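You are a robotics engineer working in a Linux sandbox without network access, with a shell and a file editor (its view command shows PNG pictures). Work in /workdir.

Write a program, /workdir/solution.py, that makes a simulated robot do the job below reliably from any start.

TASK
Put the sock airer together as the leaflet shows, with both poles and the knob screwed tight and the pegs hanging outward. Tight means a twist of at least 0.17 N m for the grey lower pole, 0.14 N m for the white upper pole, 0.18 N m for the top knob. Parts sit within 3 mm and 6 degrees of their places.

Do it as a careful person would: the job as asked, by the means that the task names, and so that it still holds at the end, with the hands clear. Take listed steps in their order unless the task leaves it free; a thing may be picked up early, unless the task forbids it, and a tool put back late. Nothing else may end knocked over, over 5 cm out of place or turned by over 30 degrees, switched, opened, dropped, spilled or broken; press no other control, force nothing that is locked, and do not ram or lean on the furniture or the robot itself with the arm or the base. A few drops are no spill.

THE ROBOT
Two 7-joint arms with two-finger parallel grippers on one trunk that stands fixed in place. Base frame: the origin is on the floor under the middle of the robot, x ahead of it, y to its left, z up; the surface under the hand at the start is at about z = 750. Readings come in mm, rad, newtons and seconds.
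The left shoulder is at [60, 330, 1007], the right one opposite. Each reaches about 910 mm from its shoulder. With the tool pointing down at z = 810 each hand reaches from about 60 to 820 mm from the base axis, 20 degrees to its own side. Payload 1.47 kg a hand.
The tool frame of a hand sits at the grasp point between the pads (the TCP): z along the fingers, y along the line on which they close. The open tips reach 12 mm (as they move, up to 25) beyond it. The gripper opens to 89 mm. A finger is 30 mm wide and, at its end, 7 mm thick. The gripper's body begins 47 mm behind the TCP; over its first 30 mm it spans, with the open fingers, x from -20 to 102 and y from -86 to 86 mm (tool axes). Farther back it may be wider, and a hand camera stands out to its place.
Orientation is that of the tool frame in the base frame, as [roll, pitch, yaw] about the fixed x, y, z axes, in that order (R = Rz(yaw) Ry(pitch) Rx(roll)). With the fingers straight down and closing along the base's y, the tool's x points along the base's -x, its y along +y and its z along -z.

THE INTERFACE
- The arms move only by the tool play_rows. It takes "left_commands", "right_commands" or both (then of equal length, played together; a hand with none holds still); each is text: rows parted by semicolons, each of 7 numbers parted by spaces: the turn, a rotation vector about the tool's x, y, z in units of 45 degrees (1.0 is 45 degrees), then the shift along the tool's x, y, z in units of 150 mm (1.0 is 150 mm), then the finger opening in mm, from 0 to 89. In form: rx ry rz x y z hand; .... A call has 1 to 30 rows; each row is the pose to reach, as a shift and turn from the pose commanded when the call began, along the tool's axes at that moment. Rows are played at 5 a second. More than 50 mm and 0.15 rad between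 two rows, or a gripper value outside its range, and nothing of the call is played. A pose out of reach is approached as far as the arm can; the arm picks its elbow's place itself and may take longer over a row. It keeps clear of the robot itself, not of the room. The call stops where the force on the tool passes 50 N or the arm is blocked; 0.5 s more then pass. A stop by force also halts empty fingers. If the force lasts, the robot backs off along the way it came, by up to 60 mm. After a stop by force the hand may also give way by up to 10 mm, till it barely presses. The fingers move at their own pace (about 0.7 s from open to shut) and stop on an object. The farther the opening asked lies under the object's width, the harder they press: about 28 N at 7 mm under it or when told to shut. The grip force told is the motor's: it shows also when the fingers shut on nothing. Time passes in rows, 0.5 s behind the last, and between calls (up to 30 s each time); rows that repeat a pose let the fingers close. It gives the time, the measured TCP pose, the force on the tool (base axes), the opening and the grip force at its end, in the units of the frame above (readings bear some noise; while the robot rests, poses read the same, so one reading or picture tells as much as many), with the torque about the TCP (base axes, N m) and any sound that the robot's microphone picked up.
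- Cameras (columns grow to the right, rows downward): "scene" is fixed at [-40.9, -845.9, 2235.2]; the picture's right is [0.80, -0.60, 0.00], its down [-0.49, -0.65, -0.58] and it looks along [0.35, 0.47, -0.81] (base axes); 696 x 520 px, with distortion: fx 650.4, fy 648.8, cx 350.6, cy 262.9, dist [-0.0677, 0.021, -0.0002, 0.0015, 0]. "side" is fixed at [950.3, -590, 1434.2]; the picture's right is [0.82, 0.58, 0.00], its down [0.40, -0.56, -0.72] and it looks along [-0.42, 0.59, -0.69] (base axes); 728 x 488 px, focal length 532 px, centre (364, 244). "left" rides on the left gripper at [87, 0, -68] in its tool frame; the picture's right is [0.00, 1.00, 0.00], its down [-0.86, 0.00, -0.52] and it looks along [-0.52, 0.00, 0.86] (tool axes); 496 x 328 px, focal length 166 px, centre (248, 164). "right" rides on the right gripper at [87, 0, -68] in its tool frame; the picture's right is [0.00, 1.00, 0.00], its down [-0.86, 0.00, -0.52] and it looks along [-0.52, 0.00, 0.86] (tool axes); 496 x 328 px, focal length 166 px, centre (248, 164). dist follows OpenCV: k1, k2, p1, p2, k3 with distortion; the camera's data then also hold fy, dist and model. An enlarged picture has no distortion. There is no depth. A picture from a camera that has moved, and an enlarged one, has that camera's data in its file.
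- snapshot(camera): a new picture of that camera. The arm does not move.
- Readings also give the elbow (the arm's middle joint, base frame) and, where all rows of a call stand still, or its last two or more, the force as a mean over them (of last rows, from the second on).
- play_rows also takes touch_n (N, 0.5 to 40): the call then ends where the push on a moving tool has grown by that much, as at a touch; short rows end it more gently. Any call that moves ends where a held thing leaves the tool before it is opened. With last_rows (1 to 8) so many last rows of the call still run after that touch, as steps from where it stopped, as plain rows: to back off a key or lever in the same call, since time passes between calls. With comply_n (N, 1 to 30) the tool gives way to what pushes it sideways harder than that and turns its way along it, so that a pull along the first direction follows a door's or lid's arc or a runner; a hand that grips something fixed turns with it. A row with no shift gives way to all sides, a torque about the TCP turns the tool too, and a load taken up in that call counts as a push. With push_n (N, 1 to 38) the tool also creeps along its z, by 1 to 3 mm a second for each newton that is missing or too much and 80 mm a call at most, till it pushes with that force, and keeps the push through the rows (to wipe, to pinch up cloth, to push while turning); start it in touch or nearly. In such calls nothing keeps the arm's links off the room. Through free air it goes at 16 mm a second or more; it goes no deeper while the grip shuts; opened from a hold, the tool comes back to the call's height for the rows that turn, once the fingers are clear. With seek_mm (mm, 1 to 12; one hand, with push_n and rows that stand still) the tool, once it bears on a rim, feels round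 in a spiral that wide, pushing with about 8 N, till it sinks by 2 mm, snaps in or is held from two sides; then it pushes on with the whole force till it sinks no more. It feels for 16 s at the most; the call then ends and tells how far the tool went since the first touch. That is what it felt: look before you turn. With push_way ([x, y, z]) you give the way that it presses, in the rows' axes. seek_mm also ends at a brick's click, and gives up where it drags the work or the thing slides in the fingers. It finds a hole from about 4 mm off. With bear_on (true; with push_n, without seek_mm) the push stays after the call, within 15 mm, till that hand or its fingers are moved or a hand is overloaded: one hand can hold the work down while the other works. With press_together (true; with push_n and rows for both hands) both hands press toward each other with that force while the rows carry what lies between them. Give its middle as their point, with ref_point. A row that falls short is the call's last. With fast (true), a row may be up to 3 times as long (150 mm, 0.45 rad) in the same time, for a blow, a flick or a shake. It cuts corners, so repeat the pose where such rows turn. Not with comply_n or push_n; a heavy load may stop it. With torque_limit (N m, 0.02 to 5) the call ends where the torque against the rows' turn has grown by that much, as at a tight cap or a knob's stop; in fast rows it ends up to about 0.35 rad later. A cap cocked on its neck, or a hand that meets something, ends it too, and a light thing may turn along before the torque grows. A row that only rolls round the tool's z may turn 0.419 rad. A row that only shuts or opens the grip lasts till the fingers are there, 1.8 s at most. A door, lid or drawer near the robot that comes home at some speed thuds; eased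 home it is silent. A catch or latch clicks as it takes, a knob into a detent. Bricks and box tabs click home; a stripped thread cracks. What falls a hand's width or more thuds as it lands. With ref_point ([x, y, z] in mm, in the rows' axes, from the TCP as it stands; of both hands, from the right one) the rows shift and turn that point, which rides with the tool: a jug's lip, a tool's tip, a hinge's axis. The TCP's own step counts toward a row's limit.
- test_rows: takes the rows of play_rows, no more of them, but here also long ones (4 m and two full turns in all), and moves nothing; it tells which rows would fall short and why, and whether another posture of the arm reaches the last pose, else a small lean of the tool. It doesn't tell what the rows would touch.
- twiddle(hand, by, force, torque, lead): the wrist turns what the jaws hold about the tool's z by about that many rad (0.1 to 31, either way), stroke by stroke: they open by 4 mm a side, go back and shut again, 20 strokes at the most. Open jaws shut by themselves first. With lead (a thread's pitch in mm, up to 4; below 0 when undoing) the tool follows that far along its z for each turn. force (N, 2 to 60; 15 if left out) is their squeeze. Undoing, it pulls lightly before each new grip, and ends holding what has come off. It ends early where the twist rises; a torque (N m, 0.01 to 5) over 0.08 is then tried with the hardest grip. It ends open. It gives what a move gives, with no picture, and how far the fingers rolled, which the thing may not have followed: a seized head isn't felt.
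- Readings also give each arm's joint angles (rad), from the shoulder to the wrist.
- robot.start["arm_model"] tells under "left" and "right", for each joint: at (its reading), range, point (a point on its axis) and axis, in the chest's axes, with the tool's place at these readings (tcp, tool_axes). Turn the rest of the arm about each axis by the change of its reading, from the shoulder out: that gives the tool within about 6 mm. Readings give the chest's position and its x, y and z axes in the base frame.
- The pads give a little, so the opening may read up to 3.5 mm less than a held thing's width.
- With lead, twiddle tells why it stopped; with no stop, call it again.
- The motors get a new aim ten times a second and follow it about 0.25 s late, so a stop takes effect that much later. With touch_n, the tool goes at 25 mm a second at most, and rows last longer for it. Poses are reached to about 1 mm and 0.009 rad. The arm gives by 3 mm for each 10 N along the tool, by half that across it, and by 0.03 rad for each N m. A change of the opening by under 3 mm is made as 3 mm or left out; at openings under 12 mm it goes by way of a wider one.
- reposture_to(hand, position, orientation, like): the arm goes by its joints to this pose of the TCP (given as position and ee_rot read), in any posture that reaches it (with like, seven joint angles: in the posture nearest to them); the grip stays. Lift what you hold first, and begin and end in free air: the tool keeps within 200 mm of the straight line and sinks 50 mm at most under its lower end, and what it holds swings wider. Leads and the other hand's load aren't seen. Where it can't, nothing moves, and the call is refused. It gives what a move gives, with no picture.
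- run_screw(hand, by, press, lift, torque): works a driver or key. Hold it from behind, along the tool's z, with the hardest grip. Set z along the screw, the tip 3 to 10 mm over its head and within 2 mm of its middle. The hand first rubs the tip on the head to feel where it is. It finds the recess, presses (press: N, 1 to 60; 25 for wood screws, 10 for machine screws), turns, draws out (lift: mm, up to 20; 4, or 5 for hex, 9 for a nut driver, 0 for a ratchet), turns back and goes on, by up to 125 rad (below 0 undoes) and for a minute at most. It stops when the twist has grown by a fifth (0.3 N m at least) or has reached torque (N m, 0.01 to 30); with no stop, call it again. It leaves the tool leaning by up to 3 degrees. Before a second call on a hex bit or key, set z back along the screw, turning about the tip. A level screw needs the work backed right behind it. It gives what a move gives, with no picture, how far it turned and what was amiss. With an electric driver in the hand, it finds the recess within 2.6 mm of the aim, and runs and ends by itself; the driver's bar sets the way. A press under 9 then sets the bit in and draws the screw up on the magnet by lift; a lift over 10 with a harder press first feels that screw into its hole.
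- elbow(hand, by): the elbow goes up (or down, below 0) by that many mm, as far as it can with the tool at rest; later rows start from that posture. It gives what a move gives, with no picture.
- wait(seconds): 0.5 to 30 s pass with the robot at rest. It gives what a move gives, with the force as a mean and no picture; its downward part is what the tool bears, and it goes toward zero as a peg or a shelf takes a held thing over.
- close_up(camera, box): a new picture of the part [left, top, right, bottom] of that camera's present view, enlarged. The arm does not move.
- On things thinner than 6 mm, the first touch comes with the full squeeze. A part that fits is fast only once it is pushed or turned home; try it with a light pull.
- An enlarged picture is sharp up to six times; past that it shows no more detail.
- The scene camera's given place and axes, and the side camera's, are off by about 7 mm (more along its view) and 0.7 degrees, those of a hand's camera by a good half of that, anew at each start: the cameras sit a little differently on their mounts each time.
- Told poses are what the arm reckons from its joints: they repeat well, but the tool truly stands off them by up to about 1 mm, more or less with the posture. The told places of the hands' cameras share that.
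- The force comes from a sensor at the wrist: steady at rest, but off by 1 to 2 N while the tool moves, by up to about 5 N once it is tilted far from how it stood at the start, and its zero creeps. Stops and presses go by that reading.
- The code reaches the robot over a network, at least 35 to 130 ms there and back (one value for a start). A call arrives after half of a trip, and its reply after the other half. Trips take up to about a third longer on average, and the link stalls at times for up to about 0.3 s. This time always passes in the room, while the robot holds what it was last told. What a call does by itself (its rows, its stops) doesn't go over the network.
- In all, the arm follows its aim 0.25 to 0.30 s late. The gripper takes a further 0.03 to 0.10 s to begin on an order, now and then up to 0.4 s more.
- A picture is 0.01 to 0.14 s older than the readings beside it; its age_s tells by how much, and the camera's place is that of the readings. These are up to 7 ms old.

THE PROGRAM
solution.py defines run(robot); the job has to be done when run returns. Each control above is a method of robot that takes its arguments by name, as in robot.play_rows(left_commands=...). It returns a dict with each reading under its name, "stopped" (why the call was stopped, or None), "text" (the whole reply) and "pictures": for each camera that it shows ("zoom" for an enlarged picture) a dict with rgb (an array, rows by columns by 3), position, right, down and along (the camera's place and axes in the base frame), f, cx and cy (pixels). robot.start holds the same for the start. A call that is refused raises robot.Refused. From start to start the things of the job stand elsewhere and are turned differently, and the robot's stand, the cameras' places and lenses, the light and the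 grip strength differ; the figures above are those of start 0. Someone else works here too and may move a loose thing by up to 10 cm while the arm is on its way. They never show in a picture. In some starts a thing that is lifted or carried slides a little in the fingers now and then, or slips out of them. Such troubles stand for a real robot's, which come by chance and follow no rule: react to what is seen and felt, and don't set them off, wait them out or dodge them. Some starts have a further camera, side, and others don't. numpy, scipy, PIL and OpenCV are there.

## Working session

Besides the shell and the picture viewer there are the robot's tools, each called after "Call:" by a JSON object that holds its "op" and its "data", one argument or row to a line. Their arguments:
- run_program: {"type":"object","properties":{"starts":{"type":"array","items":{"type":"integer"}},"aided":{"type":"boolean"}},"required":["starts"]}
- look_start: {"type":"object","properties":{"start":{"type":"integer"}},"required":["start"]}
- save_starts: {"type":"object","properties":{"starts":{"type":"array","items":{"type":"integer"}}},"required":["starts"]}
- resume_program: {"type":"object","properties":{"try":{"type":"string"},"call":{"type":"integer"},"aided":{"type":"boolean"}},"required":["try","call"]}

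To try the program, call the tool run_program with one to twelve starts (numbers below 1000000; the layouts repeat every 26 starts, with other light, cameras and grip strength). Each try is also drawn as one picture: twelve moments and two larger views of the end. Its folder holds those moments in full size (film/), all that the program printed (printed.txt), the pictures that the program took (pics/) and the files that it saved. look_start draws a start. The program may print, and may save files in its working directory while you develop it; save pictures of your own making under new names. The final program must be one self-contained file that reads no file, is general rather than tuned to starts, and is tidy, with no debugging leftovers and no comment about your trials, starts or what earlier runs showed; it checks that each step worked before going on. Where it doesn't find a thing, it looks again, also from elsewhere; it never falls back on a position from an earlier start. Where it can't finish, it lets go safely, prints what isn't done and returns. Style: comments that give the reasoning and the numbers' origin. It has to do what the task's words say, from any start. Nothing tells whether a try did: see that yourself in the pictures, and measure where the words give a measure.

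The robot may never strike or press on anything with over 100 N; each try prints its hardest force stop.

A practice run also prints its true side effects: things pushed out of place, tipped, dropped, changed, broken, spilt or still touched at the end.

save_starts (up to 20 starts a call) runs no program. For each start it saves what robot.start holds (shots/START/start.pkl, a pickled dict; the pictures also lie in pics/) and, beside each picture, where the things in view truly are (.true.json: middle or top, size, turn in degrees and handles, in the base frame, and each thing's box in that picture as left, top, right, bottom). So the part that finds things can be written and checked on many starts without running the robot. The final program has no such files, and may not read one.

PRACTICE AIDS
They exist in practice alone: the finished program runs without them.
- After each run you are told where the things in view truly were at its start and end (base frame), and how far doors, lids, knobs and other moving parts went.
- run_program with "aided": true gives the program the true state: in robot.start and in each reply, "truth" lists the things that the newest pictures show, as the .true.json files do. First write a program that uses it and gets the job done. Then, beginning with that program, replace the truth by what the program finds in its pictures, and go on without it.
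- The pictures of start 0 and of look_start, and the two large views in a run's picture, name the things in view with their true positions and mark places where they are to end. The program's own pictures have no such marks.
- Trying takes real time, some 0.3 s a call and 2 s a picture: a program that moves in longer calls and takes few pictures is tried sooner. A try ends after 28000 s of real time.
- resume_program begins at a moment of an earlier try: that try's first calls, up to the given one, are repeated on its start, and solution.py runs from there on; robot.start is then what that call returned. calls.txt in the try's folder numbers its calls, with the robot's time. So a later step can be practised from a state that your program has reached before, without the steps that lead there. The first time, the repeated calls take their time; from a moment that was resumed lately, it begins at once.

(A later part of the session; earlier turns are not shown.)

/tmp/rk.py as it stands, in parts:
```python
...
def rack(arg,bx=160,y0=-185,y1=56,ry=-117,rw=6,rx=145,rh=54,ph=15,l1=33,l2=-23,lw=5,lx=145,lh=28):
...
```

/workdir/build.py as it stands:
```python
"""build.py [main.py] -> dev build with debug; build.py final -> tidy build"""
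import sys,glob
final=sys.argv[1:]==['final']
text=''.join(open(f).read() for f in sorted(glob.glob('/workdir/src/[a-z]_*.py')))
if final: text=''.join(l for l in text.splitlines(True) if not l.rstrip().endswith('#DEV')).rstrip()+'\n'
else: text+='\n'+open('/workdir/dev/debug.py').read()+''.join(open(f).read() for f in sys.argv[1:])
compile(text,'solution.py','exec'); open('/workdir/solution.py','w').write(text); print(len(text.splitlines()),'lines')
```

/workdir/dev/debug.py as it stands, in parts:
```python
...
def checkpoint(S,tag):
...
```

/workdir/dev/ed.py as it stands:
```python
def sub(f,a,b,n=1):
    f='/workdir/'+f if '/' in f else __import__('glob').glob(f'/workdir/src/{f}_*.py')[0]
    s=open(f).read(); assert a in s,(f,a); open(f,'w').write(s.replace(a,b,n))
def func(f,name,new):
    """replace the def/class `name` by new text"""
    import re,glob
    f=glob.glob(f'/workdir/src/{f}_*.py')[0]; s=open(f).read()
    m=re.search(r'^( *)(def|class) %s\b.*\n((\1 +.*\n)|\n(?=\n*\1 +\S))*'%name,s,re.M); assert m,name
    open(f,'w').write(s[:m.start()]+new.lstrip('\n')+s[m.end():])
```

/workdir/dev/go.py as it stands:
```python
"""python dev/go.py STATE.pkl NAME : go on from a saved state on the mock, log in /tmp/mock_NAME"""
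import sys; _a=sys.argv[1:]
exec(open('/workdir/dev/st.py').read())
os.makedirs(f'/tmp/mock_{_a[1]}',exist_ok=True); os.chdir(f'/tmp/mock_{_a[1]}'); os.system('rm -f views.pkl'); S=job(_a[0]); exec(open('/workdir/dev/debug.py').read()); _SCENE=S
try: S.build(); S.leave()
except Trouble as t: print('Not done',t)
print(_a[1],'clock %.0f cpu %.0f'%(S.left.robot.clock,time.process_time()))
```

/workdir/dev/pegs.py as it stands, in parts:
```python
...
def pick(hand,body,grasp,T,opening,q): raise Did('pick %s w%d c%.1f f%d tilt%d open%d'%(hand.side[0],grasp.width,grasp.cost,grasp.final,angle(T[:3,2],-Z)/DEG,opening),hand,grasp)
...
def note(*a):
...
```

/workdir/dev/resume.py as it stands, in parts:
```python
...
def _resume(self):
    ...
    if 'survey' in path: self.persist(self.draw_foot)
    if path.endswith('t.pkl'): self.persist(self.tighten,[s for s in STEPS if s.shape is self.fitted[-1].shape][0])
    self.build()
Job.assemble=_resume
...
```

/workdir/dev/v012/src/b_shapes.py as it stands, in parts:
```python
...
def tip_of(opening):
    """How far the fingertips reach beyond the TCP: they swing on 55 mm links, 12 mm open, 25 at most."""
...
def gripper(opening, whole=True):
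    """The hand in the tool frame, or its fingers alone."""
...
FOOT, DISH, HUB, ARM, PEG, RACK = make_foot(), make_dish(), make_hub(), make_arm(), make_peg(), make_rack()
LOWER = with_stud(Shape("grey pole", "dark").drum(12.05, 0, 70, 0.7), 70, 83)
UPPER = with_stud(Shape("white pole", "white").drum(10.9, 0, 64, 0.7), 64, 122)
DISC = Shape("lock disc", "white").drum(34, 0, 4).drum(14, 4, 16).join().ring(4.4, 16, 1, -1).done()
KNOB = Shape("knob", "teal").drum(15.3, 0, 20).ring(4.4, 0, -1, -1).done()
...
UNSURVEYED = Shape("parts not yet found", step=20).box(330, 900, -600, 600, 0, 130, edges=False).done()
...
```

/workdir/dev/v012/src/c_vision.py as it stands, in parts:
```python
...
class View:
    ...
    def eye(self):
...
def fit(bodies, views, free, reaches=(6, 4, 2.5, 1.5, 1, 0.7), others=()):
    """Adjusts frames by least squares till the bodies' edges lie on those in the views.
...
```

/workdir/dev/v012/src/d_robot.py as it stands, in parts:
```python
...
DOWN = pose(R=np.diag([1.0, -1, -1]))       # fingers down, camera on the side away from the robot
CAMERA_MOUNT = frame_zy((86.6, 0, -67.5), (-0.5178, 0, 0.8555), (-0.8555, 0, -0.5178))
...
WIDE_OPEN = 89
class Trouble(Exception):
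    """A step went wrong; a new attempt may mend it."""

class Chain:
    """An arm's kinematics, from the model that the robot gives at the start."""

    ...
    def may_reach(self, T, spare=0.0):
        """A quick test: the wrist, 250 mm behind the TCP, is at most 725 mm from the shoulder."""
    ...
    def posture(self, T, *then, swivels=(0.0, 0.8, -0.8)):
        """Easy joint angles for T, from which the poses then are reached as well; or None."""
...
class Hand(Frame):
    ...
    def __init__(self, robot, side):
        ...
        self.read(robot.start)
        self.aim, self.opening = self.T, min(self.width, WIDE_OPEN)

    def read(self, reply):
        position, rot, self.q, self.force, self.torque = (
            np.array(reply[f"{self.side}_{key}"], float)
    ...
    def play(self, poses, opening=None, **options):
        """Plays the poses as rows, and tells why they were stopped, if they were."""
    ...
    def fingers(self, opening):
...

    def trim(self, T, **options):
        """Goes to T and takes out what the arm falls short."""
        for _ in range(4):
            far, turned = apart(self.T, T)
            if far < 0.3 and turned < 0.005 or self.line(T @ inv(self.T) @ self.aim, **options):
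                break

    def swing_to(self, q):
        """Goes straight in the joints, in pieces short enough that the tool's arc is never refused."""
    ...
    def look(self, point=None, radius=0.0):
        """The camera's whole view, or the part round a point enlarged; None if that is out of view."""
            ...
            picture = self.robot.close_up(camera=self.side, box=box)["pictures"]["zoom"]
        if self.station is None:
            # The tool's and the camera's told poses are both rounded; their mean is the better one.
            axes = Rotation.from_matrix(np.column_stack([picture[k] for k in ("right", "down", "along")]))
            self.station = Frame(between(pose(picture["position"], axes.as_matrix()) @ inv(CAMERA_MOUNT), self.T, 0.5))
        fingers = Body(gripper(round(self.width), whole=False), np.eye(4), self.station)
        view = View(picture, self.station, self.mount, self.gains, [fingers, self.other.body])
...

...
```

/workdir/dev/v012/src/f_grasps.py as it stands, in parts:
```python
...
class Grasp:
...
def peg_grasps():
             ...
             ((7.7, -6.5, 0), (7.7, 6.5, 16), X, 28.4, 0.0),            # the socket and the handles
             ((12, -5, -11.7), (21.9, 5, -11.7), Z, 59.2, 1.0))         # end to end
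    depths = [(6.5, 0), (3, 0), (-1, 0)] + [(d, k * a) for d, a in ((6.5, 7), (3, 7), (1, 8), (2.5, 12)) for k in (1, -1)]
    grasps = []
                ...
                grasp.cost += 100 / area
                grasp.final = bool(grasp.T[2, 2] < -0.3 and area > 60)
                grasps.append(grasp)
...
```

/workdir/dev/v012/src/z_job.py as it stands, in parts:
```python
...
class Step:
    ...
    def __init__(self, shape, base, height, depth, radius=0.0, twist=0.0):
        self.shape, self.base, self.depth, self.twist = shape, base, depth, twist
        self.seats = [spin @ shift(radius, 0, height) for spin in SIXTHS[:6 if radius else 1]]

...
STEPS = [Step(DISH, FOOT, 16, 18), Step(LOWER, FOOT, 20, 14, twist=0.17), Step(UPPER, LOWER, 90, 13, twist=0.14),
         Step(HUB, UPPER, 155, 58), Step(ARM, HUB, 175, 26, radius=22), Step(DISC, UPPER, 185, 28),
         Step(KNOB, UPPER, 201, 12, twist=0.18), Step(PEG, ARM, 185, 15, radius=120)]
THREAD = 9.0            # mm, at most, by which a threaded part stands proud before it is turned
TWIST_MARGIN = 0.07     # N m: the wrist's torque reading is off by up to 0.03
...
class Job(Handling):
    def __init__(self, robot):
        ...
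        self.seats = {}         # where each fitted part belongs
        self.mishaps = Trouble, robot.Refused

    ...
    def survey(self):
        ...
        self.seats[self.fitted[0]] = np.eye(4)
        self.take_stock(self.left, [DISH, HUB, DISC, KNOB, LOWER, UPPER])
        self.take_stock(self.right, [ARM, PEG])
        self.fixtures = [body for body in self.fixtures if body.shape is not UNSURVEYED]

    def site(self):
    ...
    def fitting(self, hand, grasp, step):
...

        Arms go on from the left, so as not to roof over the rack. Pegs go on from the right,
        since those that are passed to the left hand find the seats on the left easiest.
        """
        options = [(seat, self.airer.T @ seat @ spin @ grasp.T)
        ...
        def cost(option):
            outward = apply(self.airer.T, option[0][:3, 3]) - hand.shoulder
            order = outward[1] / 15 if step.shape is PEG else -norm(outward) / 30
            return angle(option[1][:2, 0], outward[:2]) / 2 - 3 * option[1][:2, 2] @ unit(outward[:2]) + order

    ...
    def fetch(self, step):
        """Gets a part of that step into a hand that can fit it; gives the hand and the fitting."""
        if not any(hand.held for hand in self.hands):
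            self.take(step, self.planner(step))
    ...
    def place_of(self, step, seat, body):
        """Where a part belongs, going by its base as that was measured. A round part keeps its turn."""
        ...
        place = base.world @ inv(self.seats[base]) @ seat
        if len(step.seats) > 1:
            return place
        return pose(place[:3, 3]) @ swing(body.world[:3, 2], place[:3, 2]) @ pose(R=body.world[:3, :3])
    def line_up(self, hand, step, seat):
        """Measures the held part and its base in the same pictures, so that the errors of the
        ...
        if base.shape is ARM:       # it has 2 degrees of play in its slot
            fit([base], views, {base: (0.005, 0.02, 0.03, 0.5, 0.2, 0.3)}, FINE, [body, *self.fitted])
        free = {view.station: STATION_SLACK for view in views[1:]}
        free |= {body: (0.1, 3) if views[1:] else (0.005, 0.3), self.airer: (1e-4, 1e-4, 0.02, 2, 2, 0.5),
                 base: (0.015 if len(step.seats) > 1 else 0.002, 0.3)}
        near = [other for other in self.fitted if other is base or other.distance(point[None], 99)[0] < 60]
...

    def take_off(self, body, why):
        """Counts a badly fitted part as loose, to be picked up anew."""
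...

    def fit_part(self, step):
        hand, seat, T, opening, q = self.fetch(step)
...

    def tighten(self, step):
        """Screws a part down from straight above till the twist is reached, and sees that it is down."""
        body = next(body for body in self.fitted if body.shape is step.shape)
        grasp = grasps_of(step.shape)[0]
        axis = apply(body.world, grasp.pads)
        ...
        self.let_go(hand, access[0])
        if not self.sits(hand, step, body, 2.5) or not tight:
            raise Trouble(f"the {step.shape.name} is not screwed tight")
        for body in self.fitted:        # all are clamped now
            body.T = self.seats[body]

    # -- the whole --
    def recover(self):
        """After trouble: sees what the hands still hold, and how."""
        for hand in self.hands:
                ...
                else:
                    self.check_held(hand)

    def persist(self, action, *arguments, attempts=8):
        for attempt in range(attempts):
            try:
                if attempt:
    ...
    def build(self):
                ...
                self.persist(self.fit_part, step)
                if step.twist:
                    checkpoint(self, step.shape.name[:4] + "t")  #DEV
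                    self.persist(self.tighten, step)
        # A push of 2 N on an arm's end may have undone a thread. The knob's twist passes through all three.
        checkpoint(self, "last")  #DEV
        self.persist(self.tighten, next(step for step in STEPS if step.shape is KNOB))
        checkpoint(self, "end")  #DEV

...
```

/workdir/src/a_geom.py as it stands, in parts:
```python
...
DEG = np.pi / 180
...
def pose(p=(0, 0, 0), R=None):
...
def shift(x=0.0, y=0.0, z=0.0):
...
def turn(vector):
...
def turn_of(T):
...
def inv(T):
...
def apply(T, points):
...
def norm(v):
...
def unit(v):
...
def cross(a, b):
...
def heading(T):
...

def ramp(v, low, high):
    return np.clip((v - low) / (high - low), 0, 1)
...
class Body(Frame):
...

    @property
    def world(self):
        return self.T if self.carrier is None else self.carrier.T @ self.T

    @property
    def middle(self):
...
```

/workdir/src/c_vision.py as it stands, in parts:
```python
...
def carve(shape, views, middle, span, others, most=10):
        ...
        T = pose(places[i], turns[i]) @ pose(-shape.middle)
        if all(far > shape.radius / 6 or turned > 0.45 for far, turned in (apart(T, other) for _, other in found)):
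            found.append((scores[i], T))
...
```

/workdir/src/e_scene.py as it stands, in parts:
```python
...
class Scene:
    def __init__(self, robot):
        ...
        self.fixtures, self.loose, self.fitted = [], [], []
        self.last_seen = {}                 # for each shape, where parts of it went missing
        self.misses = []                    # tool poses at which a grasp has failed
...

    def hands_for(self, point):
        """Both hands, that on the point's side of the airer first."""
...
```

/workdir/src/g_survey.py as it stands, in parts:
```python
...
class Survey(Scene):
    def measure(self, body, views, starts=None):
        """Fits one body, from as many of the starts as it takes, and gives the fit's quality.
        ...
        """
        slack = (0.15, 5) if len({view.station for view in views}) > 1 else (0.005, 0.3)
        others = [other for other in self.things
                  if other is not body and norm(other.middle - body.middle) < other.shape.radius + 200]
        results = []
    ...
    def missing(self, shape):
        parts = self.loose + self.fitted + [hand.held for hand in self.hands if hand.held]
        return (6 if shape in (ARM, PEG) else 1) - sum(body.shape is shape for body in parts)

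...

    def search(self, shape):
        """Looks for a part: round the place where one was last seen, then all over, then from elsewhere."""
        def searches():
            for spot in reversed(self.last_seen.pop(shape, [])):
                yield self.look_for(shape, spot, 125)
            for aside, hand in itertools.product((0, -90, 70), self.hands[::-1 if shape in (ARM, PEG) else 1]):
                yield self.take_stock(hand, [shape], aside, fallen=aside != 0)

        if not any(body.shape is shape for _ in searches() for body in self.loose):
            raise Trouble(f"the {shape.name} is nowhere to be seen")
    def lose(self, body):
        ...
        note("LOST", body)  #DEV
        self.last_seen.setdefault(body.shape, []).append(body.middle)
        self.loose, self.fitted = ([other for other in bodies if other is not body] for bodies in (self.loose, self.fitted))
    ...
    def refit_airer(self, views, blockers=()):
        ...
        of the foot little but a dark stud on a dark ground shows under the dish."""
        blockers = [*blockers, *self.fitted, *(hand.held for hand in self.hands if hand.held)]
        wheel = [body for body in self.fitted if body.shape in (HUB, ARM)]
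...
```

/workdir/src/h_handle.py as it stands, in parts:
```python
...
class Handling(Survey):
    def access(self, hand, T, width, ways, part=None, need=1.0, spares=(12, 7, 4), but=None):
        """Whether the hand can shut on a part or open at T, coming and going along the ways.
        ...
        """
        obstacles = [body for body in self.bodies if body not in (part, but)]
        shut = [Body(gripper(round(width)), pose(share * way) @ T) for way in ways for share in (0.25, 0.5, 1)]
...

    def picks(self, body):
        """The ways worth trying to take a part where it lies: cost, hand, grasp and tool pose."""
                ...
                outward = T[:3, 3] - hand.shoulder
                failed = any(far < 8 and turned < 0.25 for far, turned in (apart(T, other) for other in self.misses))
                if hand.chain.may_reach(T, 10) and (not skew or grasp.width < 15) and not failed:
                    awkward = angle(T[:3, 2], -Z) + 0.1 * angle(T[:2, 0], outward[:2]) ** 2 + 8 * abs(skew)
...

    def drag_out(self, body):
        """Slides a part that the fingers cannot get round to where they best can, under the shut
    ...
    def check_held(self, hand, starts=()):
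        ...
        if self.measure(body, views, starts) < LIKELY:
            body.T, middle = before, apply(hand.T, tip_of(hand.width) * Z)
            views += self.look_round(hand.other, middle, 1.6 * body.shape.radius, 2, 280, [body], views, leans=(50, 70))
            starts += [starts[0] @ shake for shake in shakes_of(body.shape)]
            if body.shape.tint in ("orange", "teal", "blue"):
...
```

View /workdir/pics/a.png

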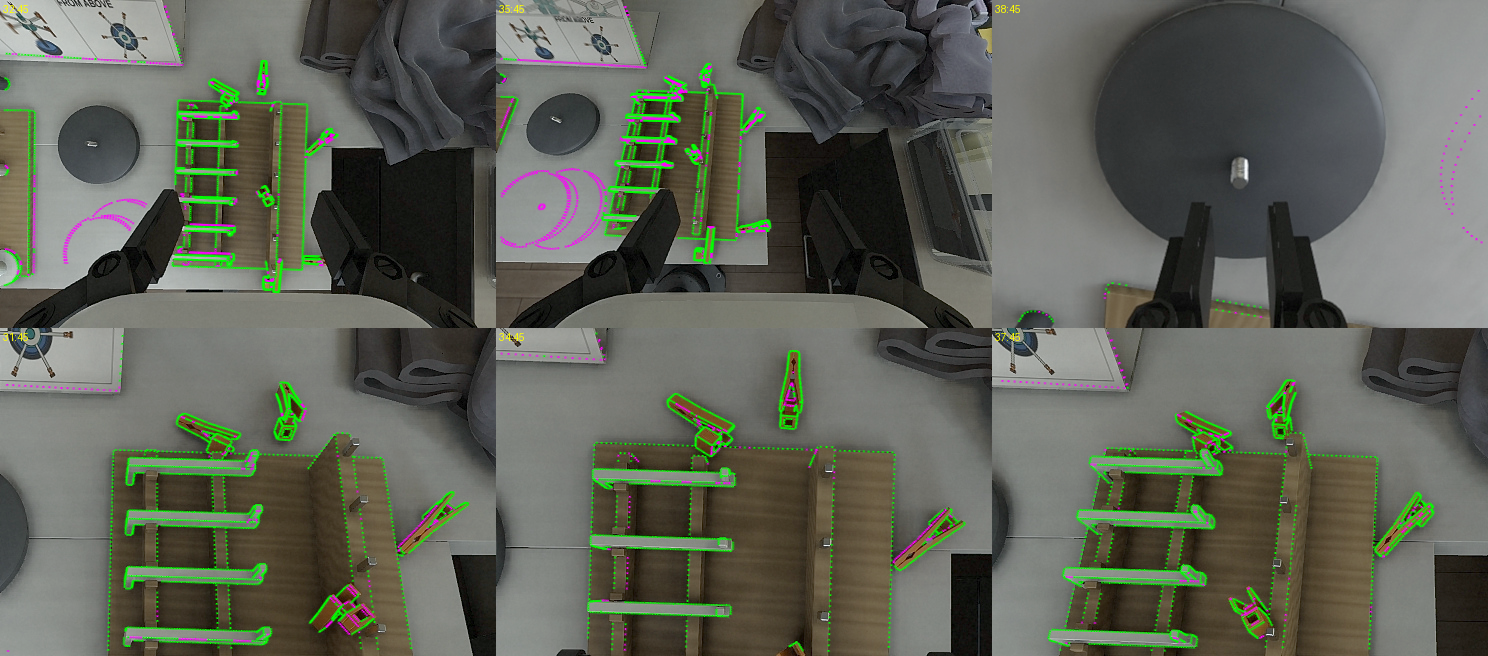

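```bash
cd /workdir && cat > /tmp/e2.py <<'EOF'
exec(open('/workdir/dev/ed.py').read())
# ---- robot
sub('d','''class Chain:
''','''def camera_of(picture):
    axes = Rotation.from_matrix(np.column_stack([picture[key] for key in ("right", "down", "along")]))
    return pose(picture["position"], axes.as_matrix())


class Chain:
''')
sub('d','''        self.aim, self.opening = self.T, min(self.width, WIDE_OPEN)
''','''        self.aim, self.opening = self.T, min(self.width, WIDE_OPEN)
        if side not in robot.start.get("pictures", {}): self.told_mount = CAMERA_MOUNT; return  #DEV
        self.told_mount = inv(self.T) @ camera_of(robot.start["pictures"][side])
''')
sub('d','''        if self.station is None:
            # The tool's and the camera's told poses are both rounded; their mean is the better one.
            axes = Rotation.from_matrix(np.column_stack([picture[k] for k in ("right", "down", "along")]))
            self.station = Frame(between(pose(picture["position"], axes.as_matrix()) @ inv(CAMERA_MOUNT), self.T, 0.5))
''','''        told = camera_of(picture) @ inv(self.told_mount)
        if not (self.station and close(told, self.station.T, 1.2, 0.004)):
            # The tool's and the camera's told poses are both noisy. Their mean is better, unless the arm has crept.
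            self.station = Frame(between(told, self.T, 0.5 * close(told, self.T, 2, 0.006)))
''')
sub('a','''def ramp(''','''def close(A, B, far, turned):
    return bool(np.less(apart(A, B), (far, turned)).all())


def ramp(''')
func('d','trim','''
    def trim(self, T, **options):
        """Goes to T and takes out what the arm falls short; not all at once, as the readings are noisy."""
        stopped = self.line(T @ inv(self.T) @ self.aim, **options)
        for share in (0.7, 0.5, 0.5):
            if not stopped and not close(shift(z=(T - self.T)[2, 3] * 0.7) @ self.T, T, 0.4, 0.007):
                stopped = self.line(between(self.aim, T @ inv(self.T) @ self.aim, share), **options)
''')
sub('c','''        if all(far > shape.radius / 6 or turned > 0.45 for far, turned in (apart(T, other) for _, other in found)):''',
'''        if not any(close(T, other, shape.radius / 6, 0.45) for _, other in found):''')
# ---- grasps
sub('f','''             ((12, -5, -11.7), (21.9, 5, -11.7), Z, 59.2, 1.0))         # end to end
''','''             ((12, 0, 10), (21.9, 0, 18), Y, 16.8, 0.7))                # the handles' ends, on which it can swing
''')
sub('f','and area > 60)','and area > 60 and not cost)')
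# ---- survey
func('g','search','''
    def search(self, shape):
        """Looks for a part all over the table, then again from elsewhere."""
        for aside, hand in itertools.product((0, -90, 70), self.hands[::-1 if shape in (ARM, PEG) else 1]):
            self.take_stock(hand, [shape], aside, fallen=aside != 0)
            if any(body.shape is shape for body in self.loose):
                return
        raise Trouble(f"the {shape.name} is nowhere to be seen")
''')
sub('g','self.last_seen.setdefault(body.shape, []).append(body.middle)','self.last_seen.append((body.shape, body.middle))')
sub('e','self.last_seen = {}                 # for each shape, where parts of it went missing','self.last_seen = []                 # the shapes and places of parts that have gone missing')
# ---- handling
sub('h','''                failed = any(far < 8 and turned < 0.25 for far, turned in (apart(T, other) for other in self.misses))
                if hand.chain.may_reach(T, 10) and (not skew or grasp.width < 15) and not failed:''',
'''                if hand.chain.may_reach(T, 10) and (not skew or grasp.width < 15) and self.untried(T):''')
sub('h','''    def picks(self''','''    def untried(self, T):
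        return not any(close(T, other, 8, 0.25) for other in self.misses)

    def picks(self''')
func('h','drag_out','''
    def ways_out(self, body):
        """The free ways for a part to slide, those first that leave most room for the fingers."""
        others = [other for other in self.bodies if other is not body]
        picks = sorted(self.picks(body, -60), key=lambda pick: pick[0])[:90:3]

        def free(way):
            path = [Body(body.shape, pose(share * way + 4 * Z) @ body.world) for share in (0.3, 0.6, 1)]
            inward = self.edge_distance(body.middle + way) >= min(45, self.edge_distance(body.middle))
            return inward and self.gap(path, others, 1) >= 0

        def gain(way):
            hands = [Body(gripper(min(WIDE_OPEN, round(grasp.width + 14))), pose(way + 3 * Z) @ T)
                     for _, hand, grasp, T in picks if hand.chain.may_reach(pose(way + HOVER * Z) @ T, 10)]
            return sum(self.gap([hand], others, 5, 3) > 3 for hand in hands) - norm(way) / 20 - way[0] / 200

        ways = [far * (self.rack.T @ turn(yaw * DEG * Z))[:3, 0] for far in (20, 35, 55, 80) for yaw in range(0, 360, 30)]
        return sorted(filter(free, ways), key=gain, reverse=True)

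    def drag_out(self, body):
        """Slides a part that the fingers cannot get round into the open, and tells whether there was a way to.
        The shut fingertips push it from behind, or for want of room draw it along under them."""
        middle = apply(body.world, (17, 0, -5) if body.shape is PEG else body.shape.middle)     # a peg, by its clip
        top = middle + 99 * Z * (1 - body.entry(middle + 99 * Z, middle[None], 0)[0])
        tools = list(itertools.product((15, 25, 40, 0), (0, 0.3, 0.6), self.hands_for(top), (90, -90, 0, 45, -45)))
        for way, (back, lean, hand, yaw) in itertools.product(self.ways_out(body)[:12], tools):
            toward = unit((top - self.airer.T[:3, 3] if lean > 0.5 else hand.shoulder - top) * (1, 1, 0))
            T = pose(top - back * unit(way)) @ turn(lean * cross(Z, toward)) @ turn(yaw * DEG * Z) @ DOWN @ shift(z=-tip_of(0))
            T = shift(z=top[2] + (-4 if back else 3) - Body(gripper(0), T).lowest) @ T
            way = way + max(0, back - 10) * unit(way)
            if self.untried(T) and (access := self.access(hand, T, 0, [-HOVER * T[:3, 2], way], body, spares=[0])):
                note("DRAG", hand.side, body, way, T, back)  #DEV
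                self.misses.append(T)
                self.reach(hand, T @ shift(z=-HOVER), *access)
                stopped = hand.line(T, 4, touch_n=TOUCH)
                if back and not stopped:
                    hand.line(pose(way) @ T, 3, touch_n=TOUCH)
                elif stopped or hand.line(T @ shift(z=12), 1, touch_n=3):
                    hand.line(pose(way) @ hand.aim, 3, push_n=4)
                hand.line(hand.T @ shift(z=-HOVER), 10)
                return True
        return False
''')
sub('h','def picks(self, body):','def picks(self, body, spare=10):')
sub('h','if hand.chain.may_reach(T, 10) and (not skew','if hand.chain.may_reach(T, spare) and (not skew')
sub('h','spares=(12, 7, 4), but=None):','spares=(12, 7, 4)):')
sub('h','if body not in (part, but)]','if body is not part]')
sub('h','''            body.T, middle = before, apply(hand.T, tip_of(hand.width) * Z)
            views += self.look_round(hand.other, middle, 1.6 * body.shape.radius, 2, 280, [body], views, leans=(50, 70))
''','''            body.T, shown = before, shift(440, 40 * hand.sign, 1060 + body.shape.radius / 2) @ DOWN
            self.visit(hand, shown, hand.chain.posture(shown), 15)
            middle, views = apply(hand.T, tip_of(hand.width) * Z), [hand.look(body.middle, body.shape.radius + 8)]
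            views += self.look_round(hand.other, middle, 1.6 * body.shape.radius, 2, 280, [body], views, leans=(50, 70))
''')
# ---- job
sub('z','''        self.mishaps =''','''        self.pending = None     # the part that is on the airer, but not yet seen to sit or not yet tight
        self.landings = 0       # how often the present part has landed on a rim
        self.mishaps =''')
sub('z','''        self.take_stock(self.left, [DISH, HUB, DISC, KNOB, LOWER, UPPER])
        self.take_stock(self.right, [ARM, PEG])
        self.fixtures = [body for body in self.fixtures if body.shape is not UNSURVEYED]
''','''        for aside, hand in itertools.product((0, -90), self.hands):
            shapes = (DISH, HUB, DISC, KNOB, LOWER, UPPER) if hand is self.left else (ARM, PEG)
            if shapes := list(filter(self.missing, shapes)):
                self.take_stock(hand, shapes, aside)
        self.fixtures = [body for body in self.fixtures if body.shape is not UNSURVEYED]
        for body in [body for body in self.loose if body.shape is PEG and body.quality < LIKELY]:
            self.loose.remove(body)     # it may lie another way up
            self.look_for(PEG, body.middle, 35)
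''')
sub('z','''        Arms go on from the left, so as not to roof over the rack. Pegs go on from the right,
        since those that are passed to the left hand find the seats on the left easiest.
''','''        The loose hub tips under two arms on one side, so they are kept in balance; else they go on
        from the left, so as not to roof over the rack. Pegs go on from the right, since those
        that are passed to the left hand find the seats on the left easiest.
''')
sub('z','''            order = outward[1] / 15 if step.shape is PEG else -norm(outward) / 30
''','''            load = sum((self.seats[body] for body in self.fitted if body.shape is ARM), option[0])[:2, 0]
            order = {PEG: outward[1] / 15, ARM: 20 * (norm(load) > 1.1) - norm(outward) / 30}.get(step.shape, 0)
''')
sub('z','''            fit([base], views, {base: (0.005, 0.02, 0.03, 0.5, 0.2, 0.3)}, FINE, [body, *self.fitted])
''','''            starts = [base.T @ turn(way) for way in (0 * Z, 0.02 * Z, -0.02 * Z, 0.02 * Y, -0.02 * Y)]
            self.measure(base, views, starts, (0.005, 0.02, 0.03, 0.5, 0.2, 0.3))
''')
sub('g','def measure(self, body, views, starts=None):','def measure(self, body, views, starts=None, slack=None):')
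sub('g','slack = (0.15, 5) if len({view.station for view in views}) > 1 else (0.005, 0.3)','slack = slack or ((0.15, 5) if len({view.station for view in views}) > 1 else (0.005, 0.3))')
sub('g','''        others = [other for other in self.things
''','''        others = [other for other in self.things + self.held
''')
sub('g','''        parts = self.loose + self.fitted + [hand.held for hand in self.hands if hand.held]
        return (6 if shape in (ARM, PEG) else 1) - sum(body.shape is shape for body in parts)''','''        return (6 if shape in (ARM, PEG) else 1) - sum(body.shape is shape for body in self.loose + self.fitted + self.held)''')
sub('g','[*blockers, *self.fitted, *(hand.held for hand in self.hands if hand.held)]','[*blockers, *self.fitted, *self.held]')
sub('e','''    def hands_for(''','''    @property
    def held(self):
        return [hand.held for hand in self.hands if hand.held]

    def hands_for(''')
sub('z','if not any(hand.held for hand in self.hands):','if not self.held:')
func('z','insert','''
    def lift_off(self, hand, step, T, why):
        hand.line(shift(z=T[2, 3] + step.depth + 20 - hand.T[2, 3]) @ hand.T, 4, touch_n=12)
        raise Trouble(f"the {step.shape.name} {why}")

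    def insert(self, hand, step, T):
        """Lowers the held part to T by feel. If it lands on a rim, it feels round for the way in; but
        rubbing would turn the wheel, so an arm or a peg is lifted, to be lined up anew."""
        def proud():
            return hand.T[2, 3] - T[2, 3] - THREAD * bool(step.twist)

        # From the third attempt on, the aim goes round by the golden angle, as far out as a part has play.
        aside = apply(turn(2.4 * self.landings * Z), 0.9 * (self.landings > 1) * X)
        hand.trim(pose(aside + (step.depth + 3) * Z) @ T, step=3, touch_n=TOUCH)
        hand.line(shift(z=-9) @ hand.aim, 1, touch_n=3) or hand.line(shift(z=4 - step.depth) @ hand.aim, 2, touch_n=4)
        note("proud", (hand.T - T)[:3, 3], hand.force)  #DEV
        if proud() > 2.5 and step.central:
            hand.play([hand.aim] * 2, push_n=6, seek_mm=2.5, push_way=(-hand.T[2, :3]).tolist())
            note("proud after seek", (hand.T - T)[:3, 3])  #DEV
        if proud() > 2.8 or hand.width < 1.5:
            self.landings += 1
            self.lift_off(hand, step, T, "does not go down")
        # What is let go under pressure jumps.
        hand.line(shift(z=max(T[2, 3], hand.T[2, 3]) - hand.aim[2, 3]) @ hand.aim)
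        if not step.central:        # held far from its mouth, it may have swung up instead of going down
            body, before = hand.held, hand.held.T
            views = [eye.look(body.middle, body.shape.radius + 15) for eye in self.hands]
            self.measure(body, list(filter(None, views)), [before])
            note("down", body.quality, body.seen, inv(before) @ body.T)  #DEV
            if body.quality < 0.45 or not close(before, body.T, 3.5, 0.1):
                self.landings, body.T = self.landings + 1, before
                self.lift_off(hand, step, T, "has shifted in the fingers")
''')
sub('z','''        self.shape, self.base, self.depth, self.twist = shape, base, depth, twist
''','''        self.shape, self.base, self.depth, self.twist, self.central = shape, base, depth, twist, not radius
''')
sub('z','if len(step.seats) > 1:\n            return place','if not step.central:\n            return place')
sub('z','0.015 if len(step.seats) > 1 else 0.002','0.002 if step.central else 0.015')
func('z','sits','''
    def sits(self, step, body, proud):
        """Whether a part is seen in its place, at most proud mm over it. In doubt, a hand looks from more sides."""
        seat, others = self.seats[body], self.fitted
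        point, radius = apply(self.place_of(step, seat, body), body.shape.middle), max(55, body.shape.radius + 15)
        hand = min(self.hands, key=lambda hand: norm(hand.T[:3, 3] - point))
        views = [view for view in (hand.look(point, radius), hand.other.look(point, radius)) if view]
        for again in (False, True):
            if again:
                views += self.look_round(hand, point, radius, 2, but=self.fitted, seen=views, leans=(45, 58))
            self.fitted = [other for other in others if other is not body]
            found = self.refit_airer(views, [body])
            self.fitted, place = others, self.place_of(step, seat, body)
            starts = [shift(z=z) @ place @ DROOP.get(body.shape, np.eye(4)) @ shake
                      for shake in shakes_of(body.shape)[:1 + 8 * (again or body.shape is HUB)] for z in (0, 5, 10, step.depth)]
            self.measure(body, views, [inv(self.airer.T) @ T for T in starts])
            off = inv(self.place_of(step, seat, body)) @ body.world
            note("INSPECT", body, len(views), off, "z %.1f" % body.T[2, 3])  #DEV
            # No part has more than 1 mm of play: one that has missed stands aside by its stud's width.
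            if (body.quality > (DOUBTFUL if again else LIKELY) and off[2, 3] < proud and norm(off[:2, 3]) < 5
                    and norm(turn_of(off)) < (6 if body.shape is PEG else 9) * DEG):
                return True
        if body.quality > DOUBTFUL:
            return False
        body.T = seat
        self.lose(body) if found else self.find_airer()
        raise Trouble(f"the {step.shape.name} is not to be seen in its place")
''')
func('z','take_off','''
    def take_back(self, step, body):
        """Takes a badly seated part off again. It is eased straight first: cocked, it would lift its base along."""
        hand, grasp = self.last_hold
        T, seated = body.world @ grasp.T, self.place_of(step, self.seats[body], body) @ grasp.T
        access = self.access(hand, T, grasp.width, [-HOVER * T[:3, 2]], body, need=0)
        if not access:
            raise Trouble(f"the {body.shape.name} sits badly and is out of reach")
        self.reach(hand, T @ shift(z=-HOVER), *access)
        self.close_on(hand, T, grasp, body)
        self.fitted.remove(body)
        hand.line(seated, 1, touch_n=4)
        self.lift_off(hand, step, seated, "does not sit in its place")
''')
func('z','fit_part','''
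    def put_on(self, step):
        hand, seat, T, opening, q = self.fetch(step)
        body = hand.held
        note("FIT", hand.side, step.shape.name, seat[:3, 3], T)  #DEV
        self.travel(hand, shift(z=step.depth + 30) @ T, q)
        for _ in range(3):
            if hand.line(shift(z=step.depth + 9) @ T, 5, touch_n=TOUCH):
                hand.line(shift(z=8) @ hand.T)
            guess, T = T, self.line_up(hand, step, seat)
            if close(guess, T, 6, 0.1):
                break
        self.insert(hand, step, T)
        self.pending, self.seats[body], self.last_hold = body, seat, (hand, Grasp(inv(body.T), hand.width, final=True))
        self.fitted.append(body)
        self.let_go(hand, opening, self.airer)
''')
sub('z','''    def tighten(self, step):
        """Screws a part down from straight above till the twist is reached, and sees that it is down."""
        body = next(body for body in self.fitted if body.shape is step.shape)
''','''    def tighten(self, step, body):
        """Screws a part down from straight above till the twist is reached, and sees that it is down."""
''')
sub('z','if not self.sits(hand, step, body, 2.5) or not tight:','if not self.sits(step, body, 2.5) or not tight:')
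sub('z','''        for body in self.fitted:        # all are clamped now
            body.T = self.seats[body]
''','''        for part in self.fitted:        # all are clamped now
            part.T = self.seats[part]

    def fit_part(self, step):
        if self.pending not in self.fitted:
            self.put_on(step)
        body = self.pending
        if not self.sits(step, body, 3.5 + THREAD * bool(step.twist)):
            self.take_back(step, body)
        if step.twist:
            self.tighten(step, body)
        if body.shape is HUB:       # the airer's frame turns with its slots
            self.airer.T = pose(self.airer.T[:3, 3]) @ turn(heading(body.world) * Z)
        if step.central:
            body.T = self.seats[body]
        self.pending, self.landings = None, 0
''')
sub('z','''THREAD = 9.0 ''','''# An arm droops over the hub's rim till the knob clamps it, and a peg leans by the play in its socket.
DROOP = {ARM: about(18 * X, turn(4 * DEG * Y)), PEG: turn(5 * DEG * Y)}
THREAD = 9.0 ''')
sub('z','''        """After trouble: sees what the hands still hold, and how."""''','''        """After trouble: sees what the hands still hold, and how, and looks for what has gone missing."""''')
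sub('z','''                    self.check_held(hand)

    def persist(self, action, *arguments, attempts=8):''','''                    self.check_held(hand)
        while self.last_seen and not self.held:
            self.look_for(*self.last_seen.pop(), 125)

    def persist(self, action, *arguments, attempts=12):''')
sub('z','''                if step.twist:
                    checkpoint(self, step.shape.name[:4] + "t")  #DEV
                    self.persist(self.tighten, step)
''','')
sub('z','''        self.persist(self.tighten, next(step for step in STEPS if step.shape is KNOB))
''','''        self.pending = next(body for body in self.fitted if body.shape is KNOB)
        self.persist(self.fit_part, next(step for step in STEPS if step.shape is KNOB))
''')
sub('dev/resume.py',"    if path.endswith('t.pkl'): self.persist(self.tighten,[s for s in STEPS if s.shape is self.fitted[-1].shape][0])\n","")
EOF
python /tmp/e2.py && python build.py dev/resume.py && grep -n "last_seen\|apart(" src/[g-z]*.py dev/pegs.py dev/go.py | cut -c1-160; cat dev/mock.py | sed -n 1,102p | cut -c1-220
```

```text
2191 lines
src/g_survey.py:195:        self.last_seen.append((body.shape, body.middle))
src/h_handle.py:54:        if stopped and apart(hand.T, T)[0] < 3:     # the tips have met what the part lies on
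src/h_handle.py:84:        planned = min((inv(spin @ grasp.T) for spin in spins_of(body.shape)), key=lambda T: apart(T, body.T)[1])
src/h_handle.py:200:        if body.quality < DOUBTFUL or apart(before, body.T)[1] > 0.35:
src/z_job.py:369:        while self.last_seen and not self.held:
src/z_job.py:370:            self.look_for(*self.last_seen.pop(), 125)
"""Kinematic stand-in for the robot: python dev/mock.py LAYOUT ; runs /workdir/solution.py in /tmp/mock_N"""
exec(open('/workdir/dev/tools.py').read())
import runpy
SH={s.name:s for s in (FOOT,DISH,HUB,ARM,PEG,RACK,LOWER,UPPER,DISC,KNOB,BOARD,LEAFLET,TROLLEY,LAUNDRY)}
def _vis():
    V={}; cyl=lambda s,r,a,b,n=32:s.prism(circle(n)[:,:2]*r,a,b,edges=False)
    V['foot']=cyl(cyl(Shape(''),74.3,0,13.2,48),4.05,13,33.4,16)
    s=cyl(Shape(''),56.5,0,3.5)
    for k in range(36): s.prism([(54,0),(56.4,0),(60.9,18),(57.9,18)],-5.3,5.3,turn(Z*k*10*DEG)@ACROSS,edges=False)
    V['dish']=s; s=cyl(cyl(Shape(''),40,0,18),12.3,18,28)
    for T in SIXTHS:
        a=np.linspace(6.17,53.83,6)*DEG; s.prism([(7.45,4.3)]+list(zip(40*np.cos(a),40*np.sin(a))),18,28,T,edges=False)
    V['hub']=s
    for sh in (LOWER,UPPER,DISC,KNOB):
        s=Shape('')
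        for c,_,_ in sh.blocks: cyl(s,norm(c[0,:2]),c[:,2].min(),c[:,2].max(),24)
        V[sh.name]=s
    return {k:v.done() for k,v in V.items()}
VIS=_vis(); COL=dict(dark=(45,45,48),blue=(40,70,130),teal=(25,100,95),white=(190,190,185),orange=(150,80,25),wood=(110,88,60))
def render(C,f,c,bodies):
    g=np.stack(np.meshgrid(np.arange(496),np.arange(328)),-1); d=(np.dstack([(g-c+.5)/f,np.ones((328,496))])@C[:3,:3].T).astype('float32'); e=C[:3,3]
    depth=np.where(d[...,2]<0,(750-e[2])/np.minimum(d[...,2],-1e-6),1e9).astype('float32'); im=np.full((328,496,3),112,'float32'); L=unit([.3,.45,.85]); Ci=inv(C)
    for b in bodies:
        if not b.shape.tint: continue
        W=b.world
        for corners,N,o in VIS.get(b.shape.name,b.shape).blocks:
            p=apply(Ci@W,corners)
            if p[:,2].max()<5: continue
            if p[:,2].min()>2:
                u=c+f*p[:,:2]/p[:,2:]; a=np.maximum(0,u.min(0)-1).astype(int); z=np.minimum((496,328),u.max(0)+2).astype(int)
                if (z<=a).any(): continue
            else: a,z=(0,0),(496,328)
            sl=np.s_[a[1]:z[1],a[0]:z[0]]; Nw=(N@W[:3,:3].T).astype('float32'); gap=(o-N@apply(inv(W),e)).astype('float32'); rate=np.tensordot(Nw,d[sl],(1,2)); rate[rate==0]=1e-9; at=gap[:,None,None]/rate
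            en=np.where(rate<0,at,0); t=en.max(0); hit=(t<np.where(rate>0,at,1e9).min(0))&(t<depth[sl])&(t>0)
            depth[sl][hit]=t[hit]; im[sl][hit]=(.7+.35*(Nw@L))[en[:,hit].argmax(0)][:,None]*np.array(COL[b.shape.tint])*(.3 if b.shape.name=='hand' else 1)
    return np.clip(cv2.GaussianBlur(im,(0,0),.7),0,255).astype('uint8')
_R=np.random.default_rng(int(os.environ.get('SEED',1))); _E={k:(_R.normal(0,.5,(3,7)),_R.uniform(0,6,3)) for k in('left','right')}
def err(h,q): A,p=_E[h.side]; return .6*np.sin(A@q+p)
class Refused(Exception): pass
class Mock:
    Refused=Refused
    def __init__(s,start,bodies):
        s.bodies=bodies; s.clock=0; s.base=start; s.H={}; s.n=0; s.stack=[b for b in bodies if b.shape is FOOT]
        for side in('left','right'):
            h=Frame(np.eye(4)); h.chain=Chain(start,side); h.q=np.array(start[side+'_joint angles']); h.T=h.chain.forward(h.q)[0]; h.w=89; h.held=None; h.side=side; s.H[side]=h
        s.start={**start,**s.reply()}
    def reply(s,stopped=None,text=''):
        r=dict(clock=s.clock,stopped=stopped,text=text+(stopped or ''),pictures={}); s.n+=1
        for k,h in s.H.items():
            r|={k+'_position':(h.T[:3,3]+err(h,h.q)).round(1),k+'_ee_rot':Rotation.from_matrix(h.T[:3,:3]).as_euler('xyz').round(3),k+'_force':getattr(h,'F',[0,0,0]),k+'_wrist_torque':[0,0,0],k+'_grip_width':round(h.w,1)
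        return r
    def check(s,h):
        G=Body(gripper(round(h.w)),h.T); o=s.H['left' if h.side=='right' else 'right']
        for b in s.bodies+[Body(gripper(round(o.w)),o.T)]:
            if b is not h.held and G.gap(b,3)<-2.2: print('MOCK HIT',s.n,h.side,b.shape.name,G.gap(b,3).round(1)); return True
    def seat(s,b):
        F=s.stack[0].world; p=apply(inv(F),b.world[:3,3]); z=SEATS.get(b.shape)
        if z is not None and abs(norm(p[:2])-{ARM:22,PEG:120}.get(b.shape,0))<4 and p[2]>z-5: return p[2]-z,True
        return apply(b.world,b.shape.corners)[:,2].min()-750,False
    def play_rows(s,left_commands=None,right_commands=None,touch_n=None,push_n=None,**kw):
        h=s.H['left' if left_commands else 'right']; rows=np.array([r.split() for r in (left_commands or right_commands).split(';')],float); T0=h.T.copy(); assert len(rows)<=30
        s.clock+=.7; hit=False
        for r in rows:
            T=T0@pose(r[3:6]*150)@turn(r[:3]*45*DEG); d,a=apart(T,h.T); assert d<=50.1 and a<=.15,(d,a); assert 0<=r[6]<=89
            q=h.chain.solve(T,h.q); q=h.chain.posture(T) if q is None and s.n<6 else q; s.clock+=max(.2,d/25 if touch_n else 0)
            if q is None or (np.abs(q)>3.06).any(): print('MOCK REACH',s.n); return s.reply(text='out of reach')
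            down=T[2,3]<h.T[2,3]-.01; h.T,h.q=T,q
            if h.held and h.held.carrier is h and h.held.shape is not FOOT and (touch_n or push_n):
                over,_=s.seat(h.held)
                if over<0 and down or push_n: h.T=shift(z=-over)@h.T; return s.reply(None if push_n else 'touch')
            if h.w==0 and not h.held:
                for b in s.bodies:
                    if b.shape is PEG and Body(gripper(0,False),h.T).gap(b,3)<(2.9 if push_n else 0):
                        if touch_n: return s.reply('touch')
                        if push_n: b.T=shift(*(rows[0][3:6]*150@T0[:3,:3].T)[:2])@b.T
            F=s.stack[0]; p=apply(inv(h.T),apply(F.T,30*Z))
            if len(s.stack)==1 and h.w==20 and abs(p[0])<15 and 6<abs(p[1])<14 and 0<p[2]<25: F.T=shift(*(h.T[:2,1]*(np.sign(p[1])*6-p[1])))@F.T; h.F=10*h.T[:3,1]*np.sign(p[1])
            else: h.F=[0,0,0]
            s.grip(h,r[6]); hit=hit or s.check(h)
        return s.reply()
    def grip(s,h,o):
        other=s.H['left' if h.side=='right' else 'right']
        if h.held and o>h.w+1:
            b=h.held; h.held=None; W=b.world
            if other.held is b: b.carrier=other; b.T=inv(other.T)@W
            else: b.carrier=None; b.T=W
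        if h.held: return
        if o<h.w:
            for b in s.bodies:
                p=apply(inv(h.T)@b.world,dense(b.shape)); t=tip_of(o+7); p=p[(abs(p[:,0])<15)&(abs(p[:,1])<h.w/2+.5)&(p[:,2]<t)&(p[:,2]>t-37)]
                if len(p) and np.ptp(p[:,1])>o:
                    h.w=np.ptp(p[:,1])-.5; h.held=b
                    if b.carrier is None: b.T=shift(y=-(p[:,1].max()+p[:,1].min())/2)@inv(h.T)@b.T; b.carrier=h
                    return
        h.w=o
    def reposture_to(s,hand,position,orientation,like):
        h=s.H[hand]; T=pose(position,Rotation.from_euler('xyz',orientation).as_matrix()); q=h.chain.solve(T,np.array(like)); T=pose(-err(h,q))@T; q=h.chain.solve(T,q); s.clock+=1+np.abs(q-h.q).max()/.8; h.T,h.q=T,q; s.ch
    def wait(s,seconds): s.clock+=seconds; return s.reply()
    def twiddle(s,hand,by,force=15,torque=None,lead=None):
        h=s.H[hand]; s.grip(h,0) if not h.held else 0; s.clock+=20
        if h.held: h.T=shift(z=-s.seat(h.held)[0])@h.T
        s.grip(h,h.w+8); return s.reply(text=TWIDDLE_TEXT)
```

```bash
cd /workdir && ls && wc -l src/*.py dev/*.py && cat build.py
```

```text
build.py
dev
ev
lg
mont.py
pics
rng
runs
shots
solution.py
src
start0
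sv
tr
   308 src/a_geom.py
   122 src/b_shapes.py
   327 src/c_vision.py
   212 src/d_robot.py
   185 src/e_scene.py
    80 src/f_grasps.py
   236 src/g_survey.py
   230 src/h_handle.py
   419 src/z_job.py
    43 dev/base0.py
    42 dev/debug.py
     9 dev/ed.py
     7 dev/go.py
    38 dev/kin0.py
   121 dev/mock.py
    34 dev/pegs.py
    13 dev/pegstat.py
    29 dev/resume.py
     7 dev/st.py
    30 dev/surv.py
    46 dev/t.py
    91 dev/tools.py
    26 dev/x1.py
    29 dev/x2.py
    31 dev/x3.py
    58 dev/xlib.py
  2773 total
"""build.py [main.py] -> dev build with debug; build.py final -> tidy build"""
import sys,glob
final=sys.argv[1:]==['final']
text=''.join(open(f).read() for f in sorted(glob.glob('/workdir/src/[a-z]_*.py')))
if final: text=''.join(l for l in text.splitlines(True) if not l.rstrip().endswith('#DEV')).rstrip()+'\n'
else: text+='\n'+open('/workdir/dev/debug.py').read()+''.join(open(f).read() for f in sys.argv[1:])
compile(text,'solution.py','exec'); open('/workdir/solution.py','w').write(text); print(len(text.splitlines()),'lines')
```

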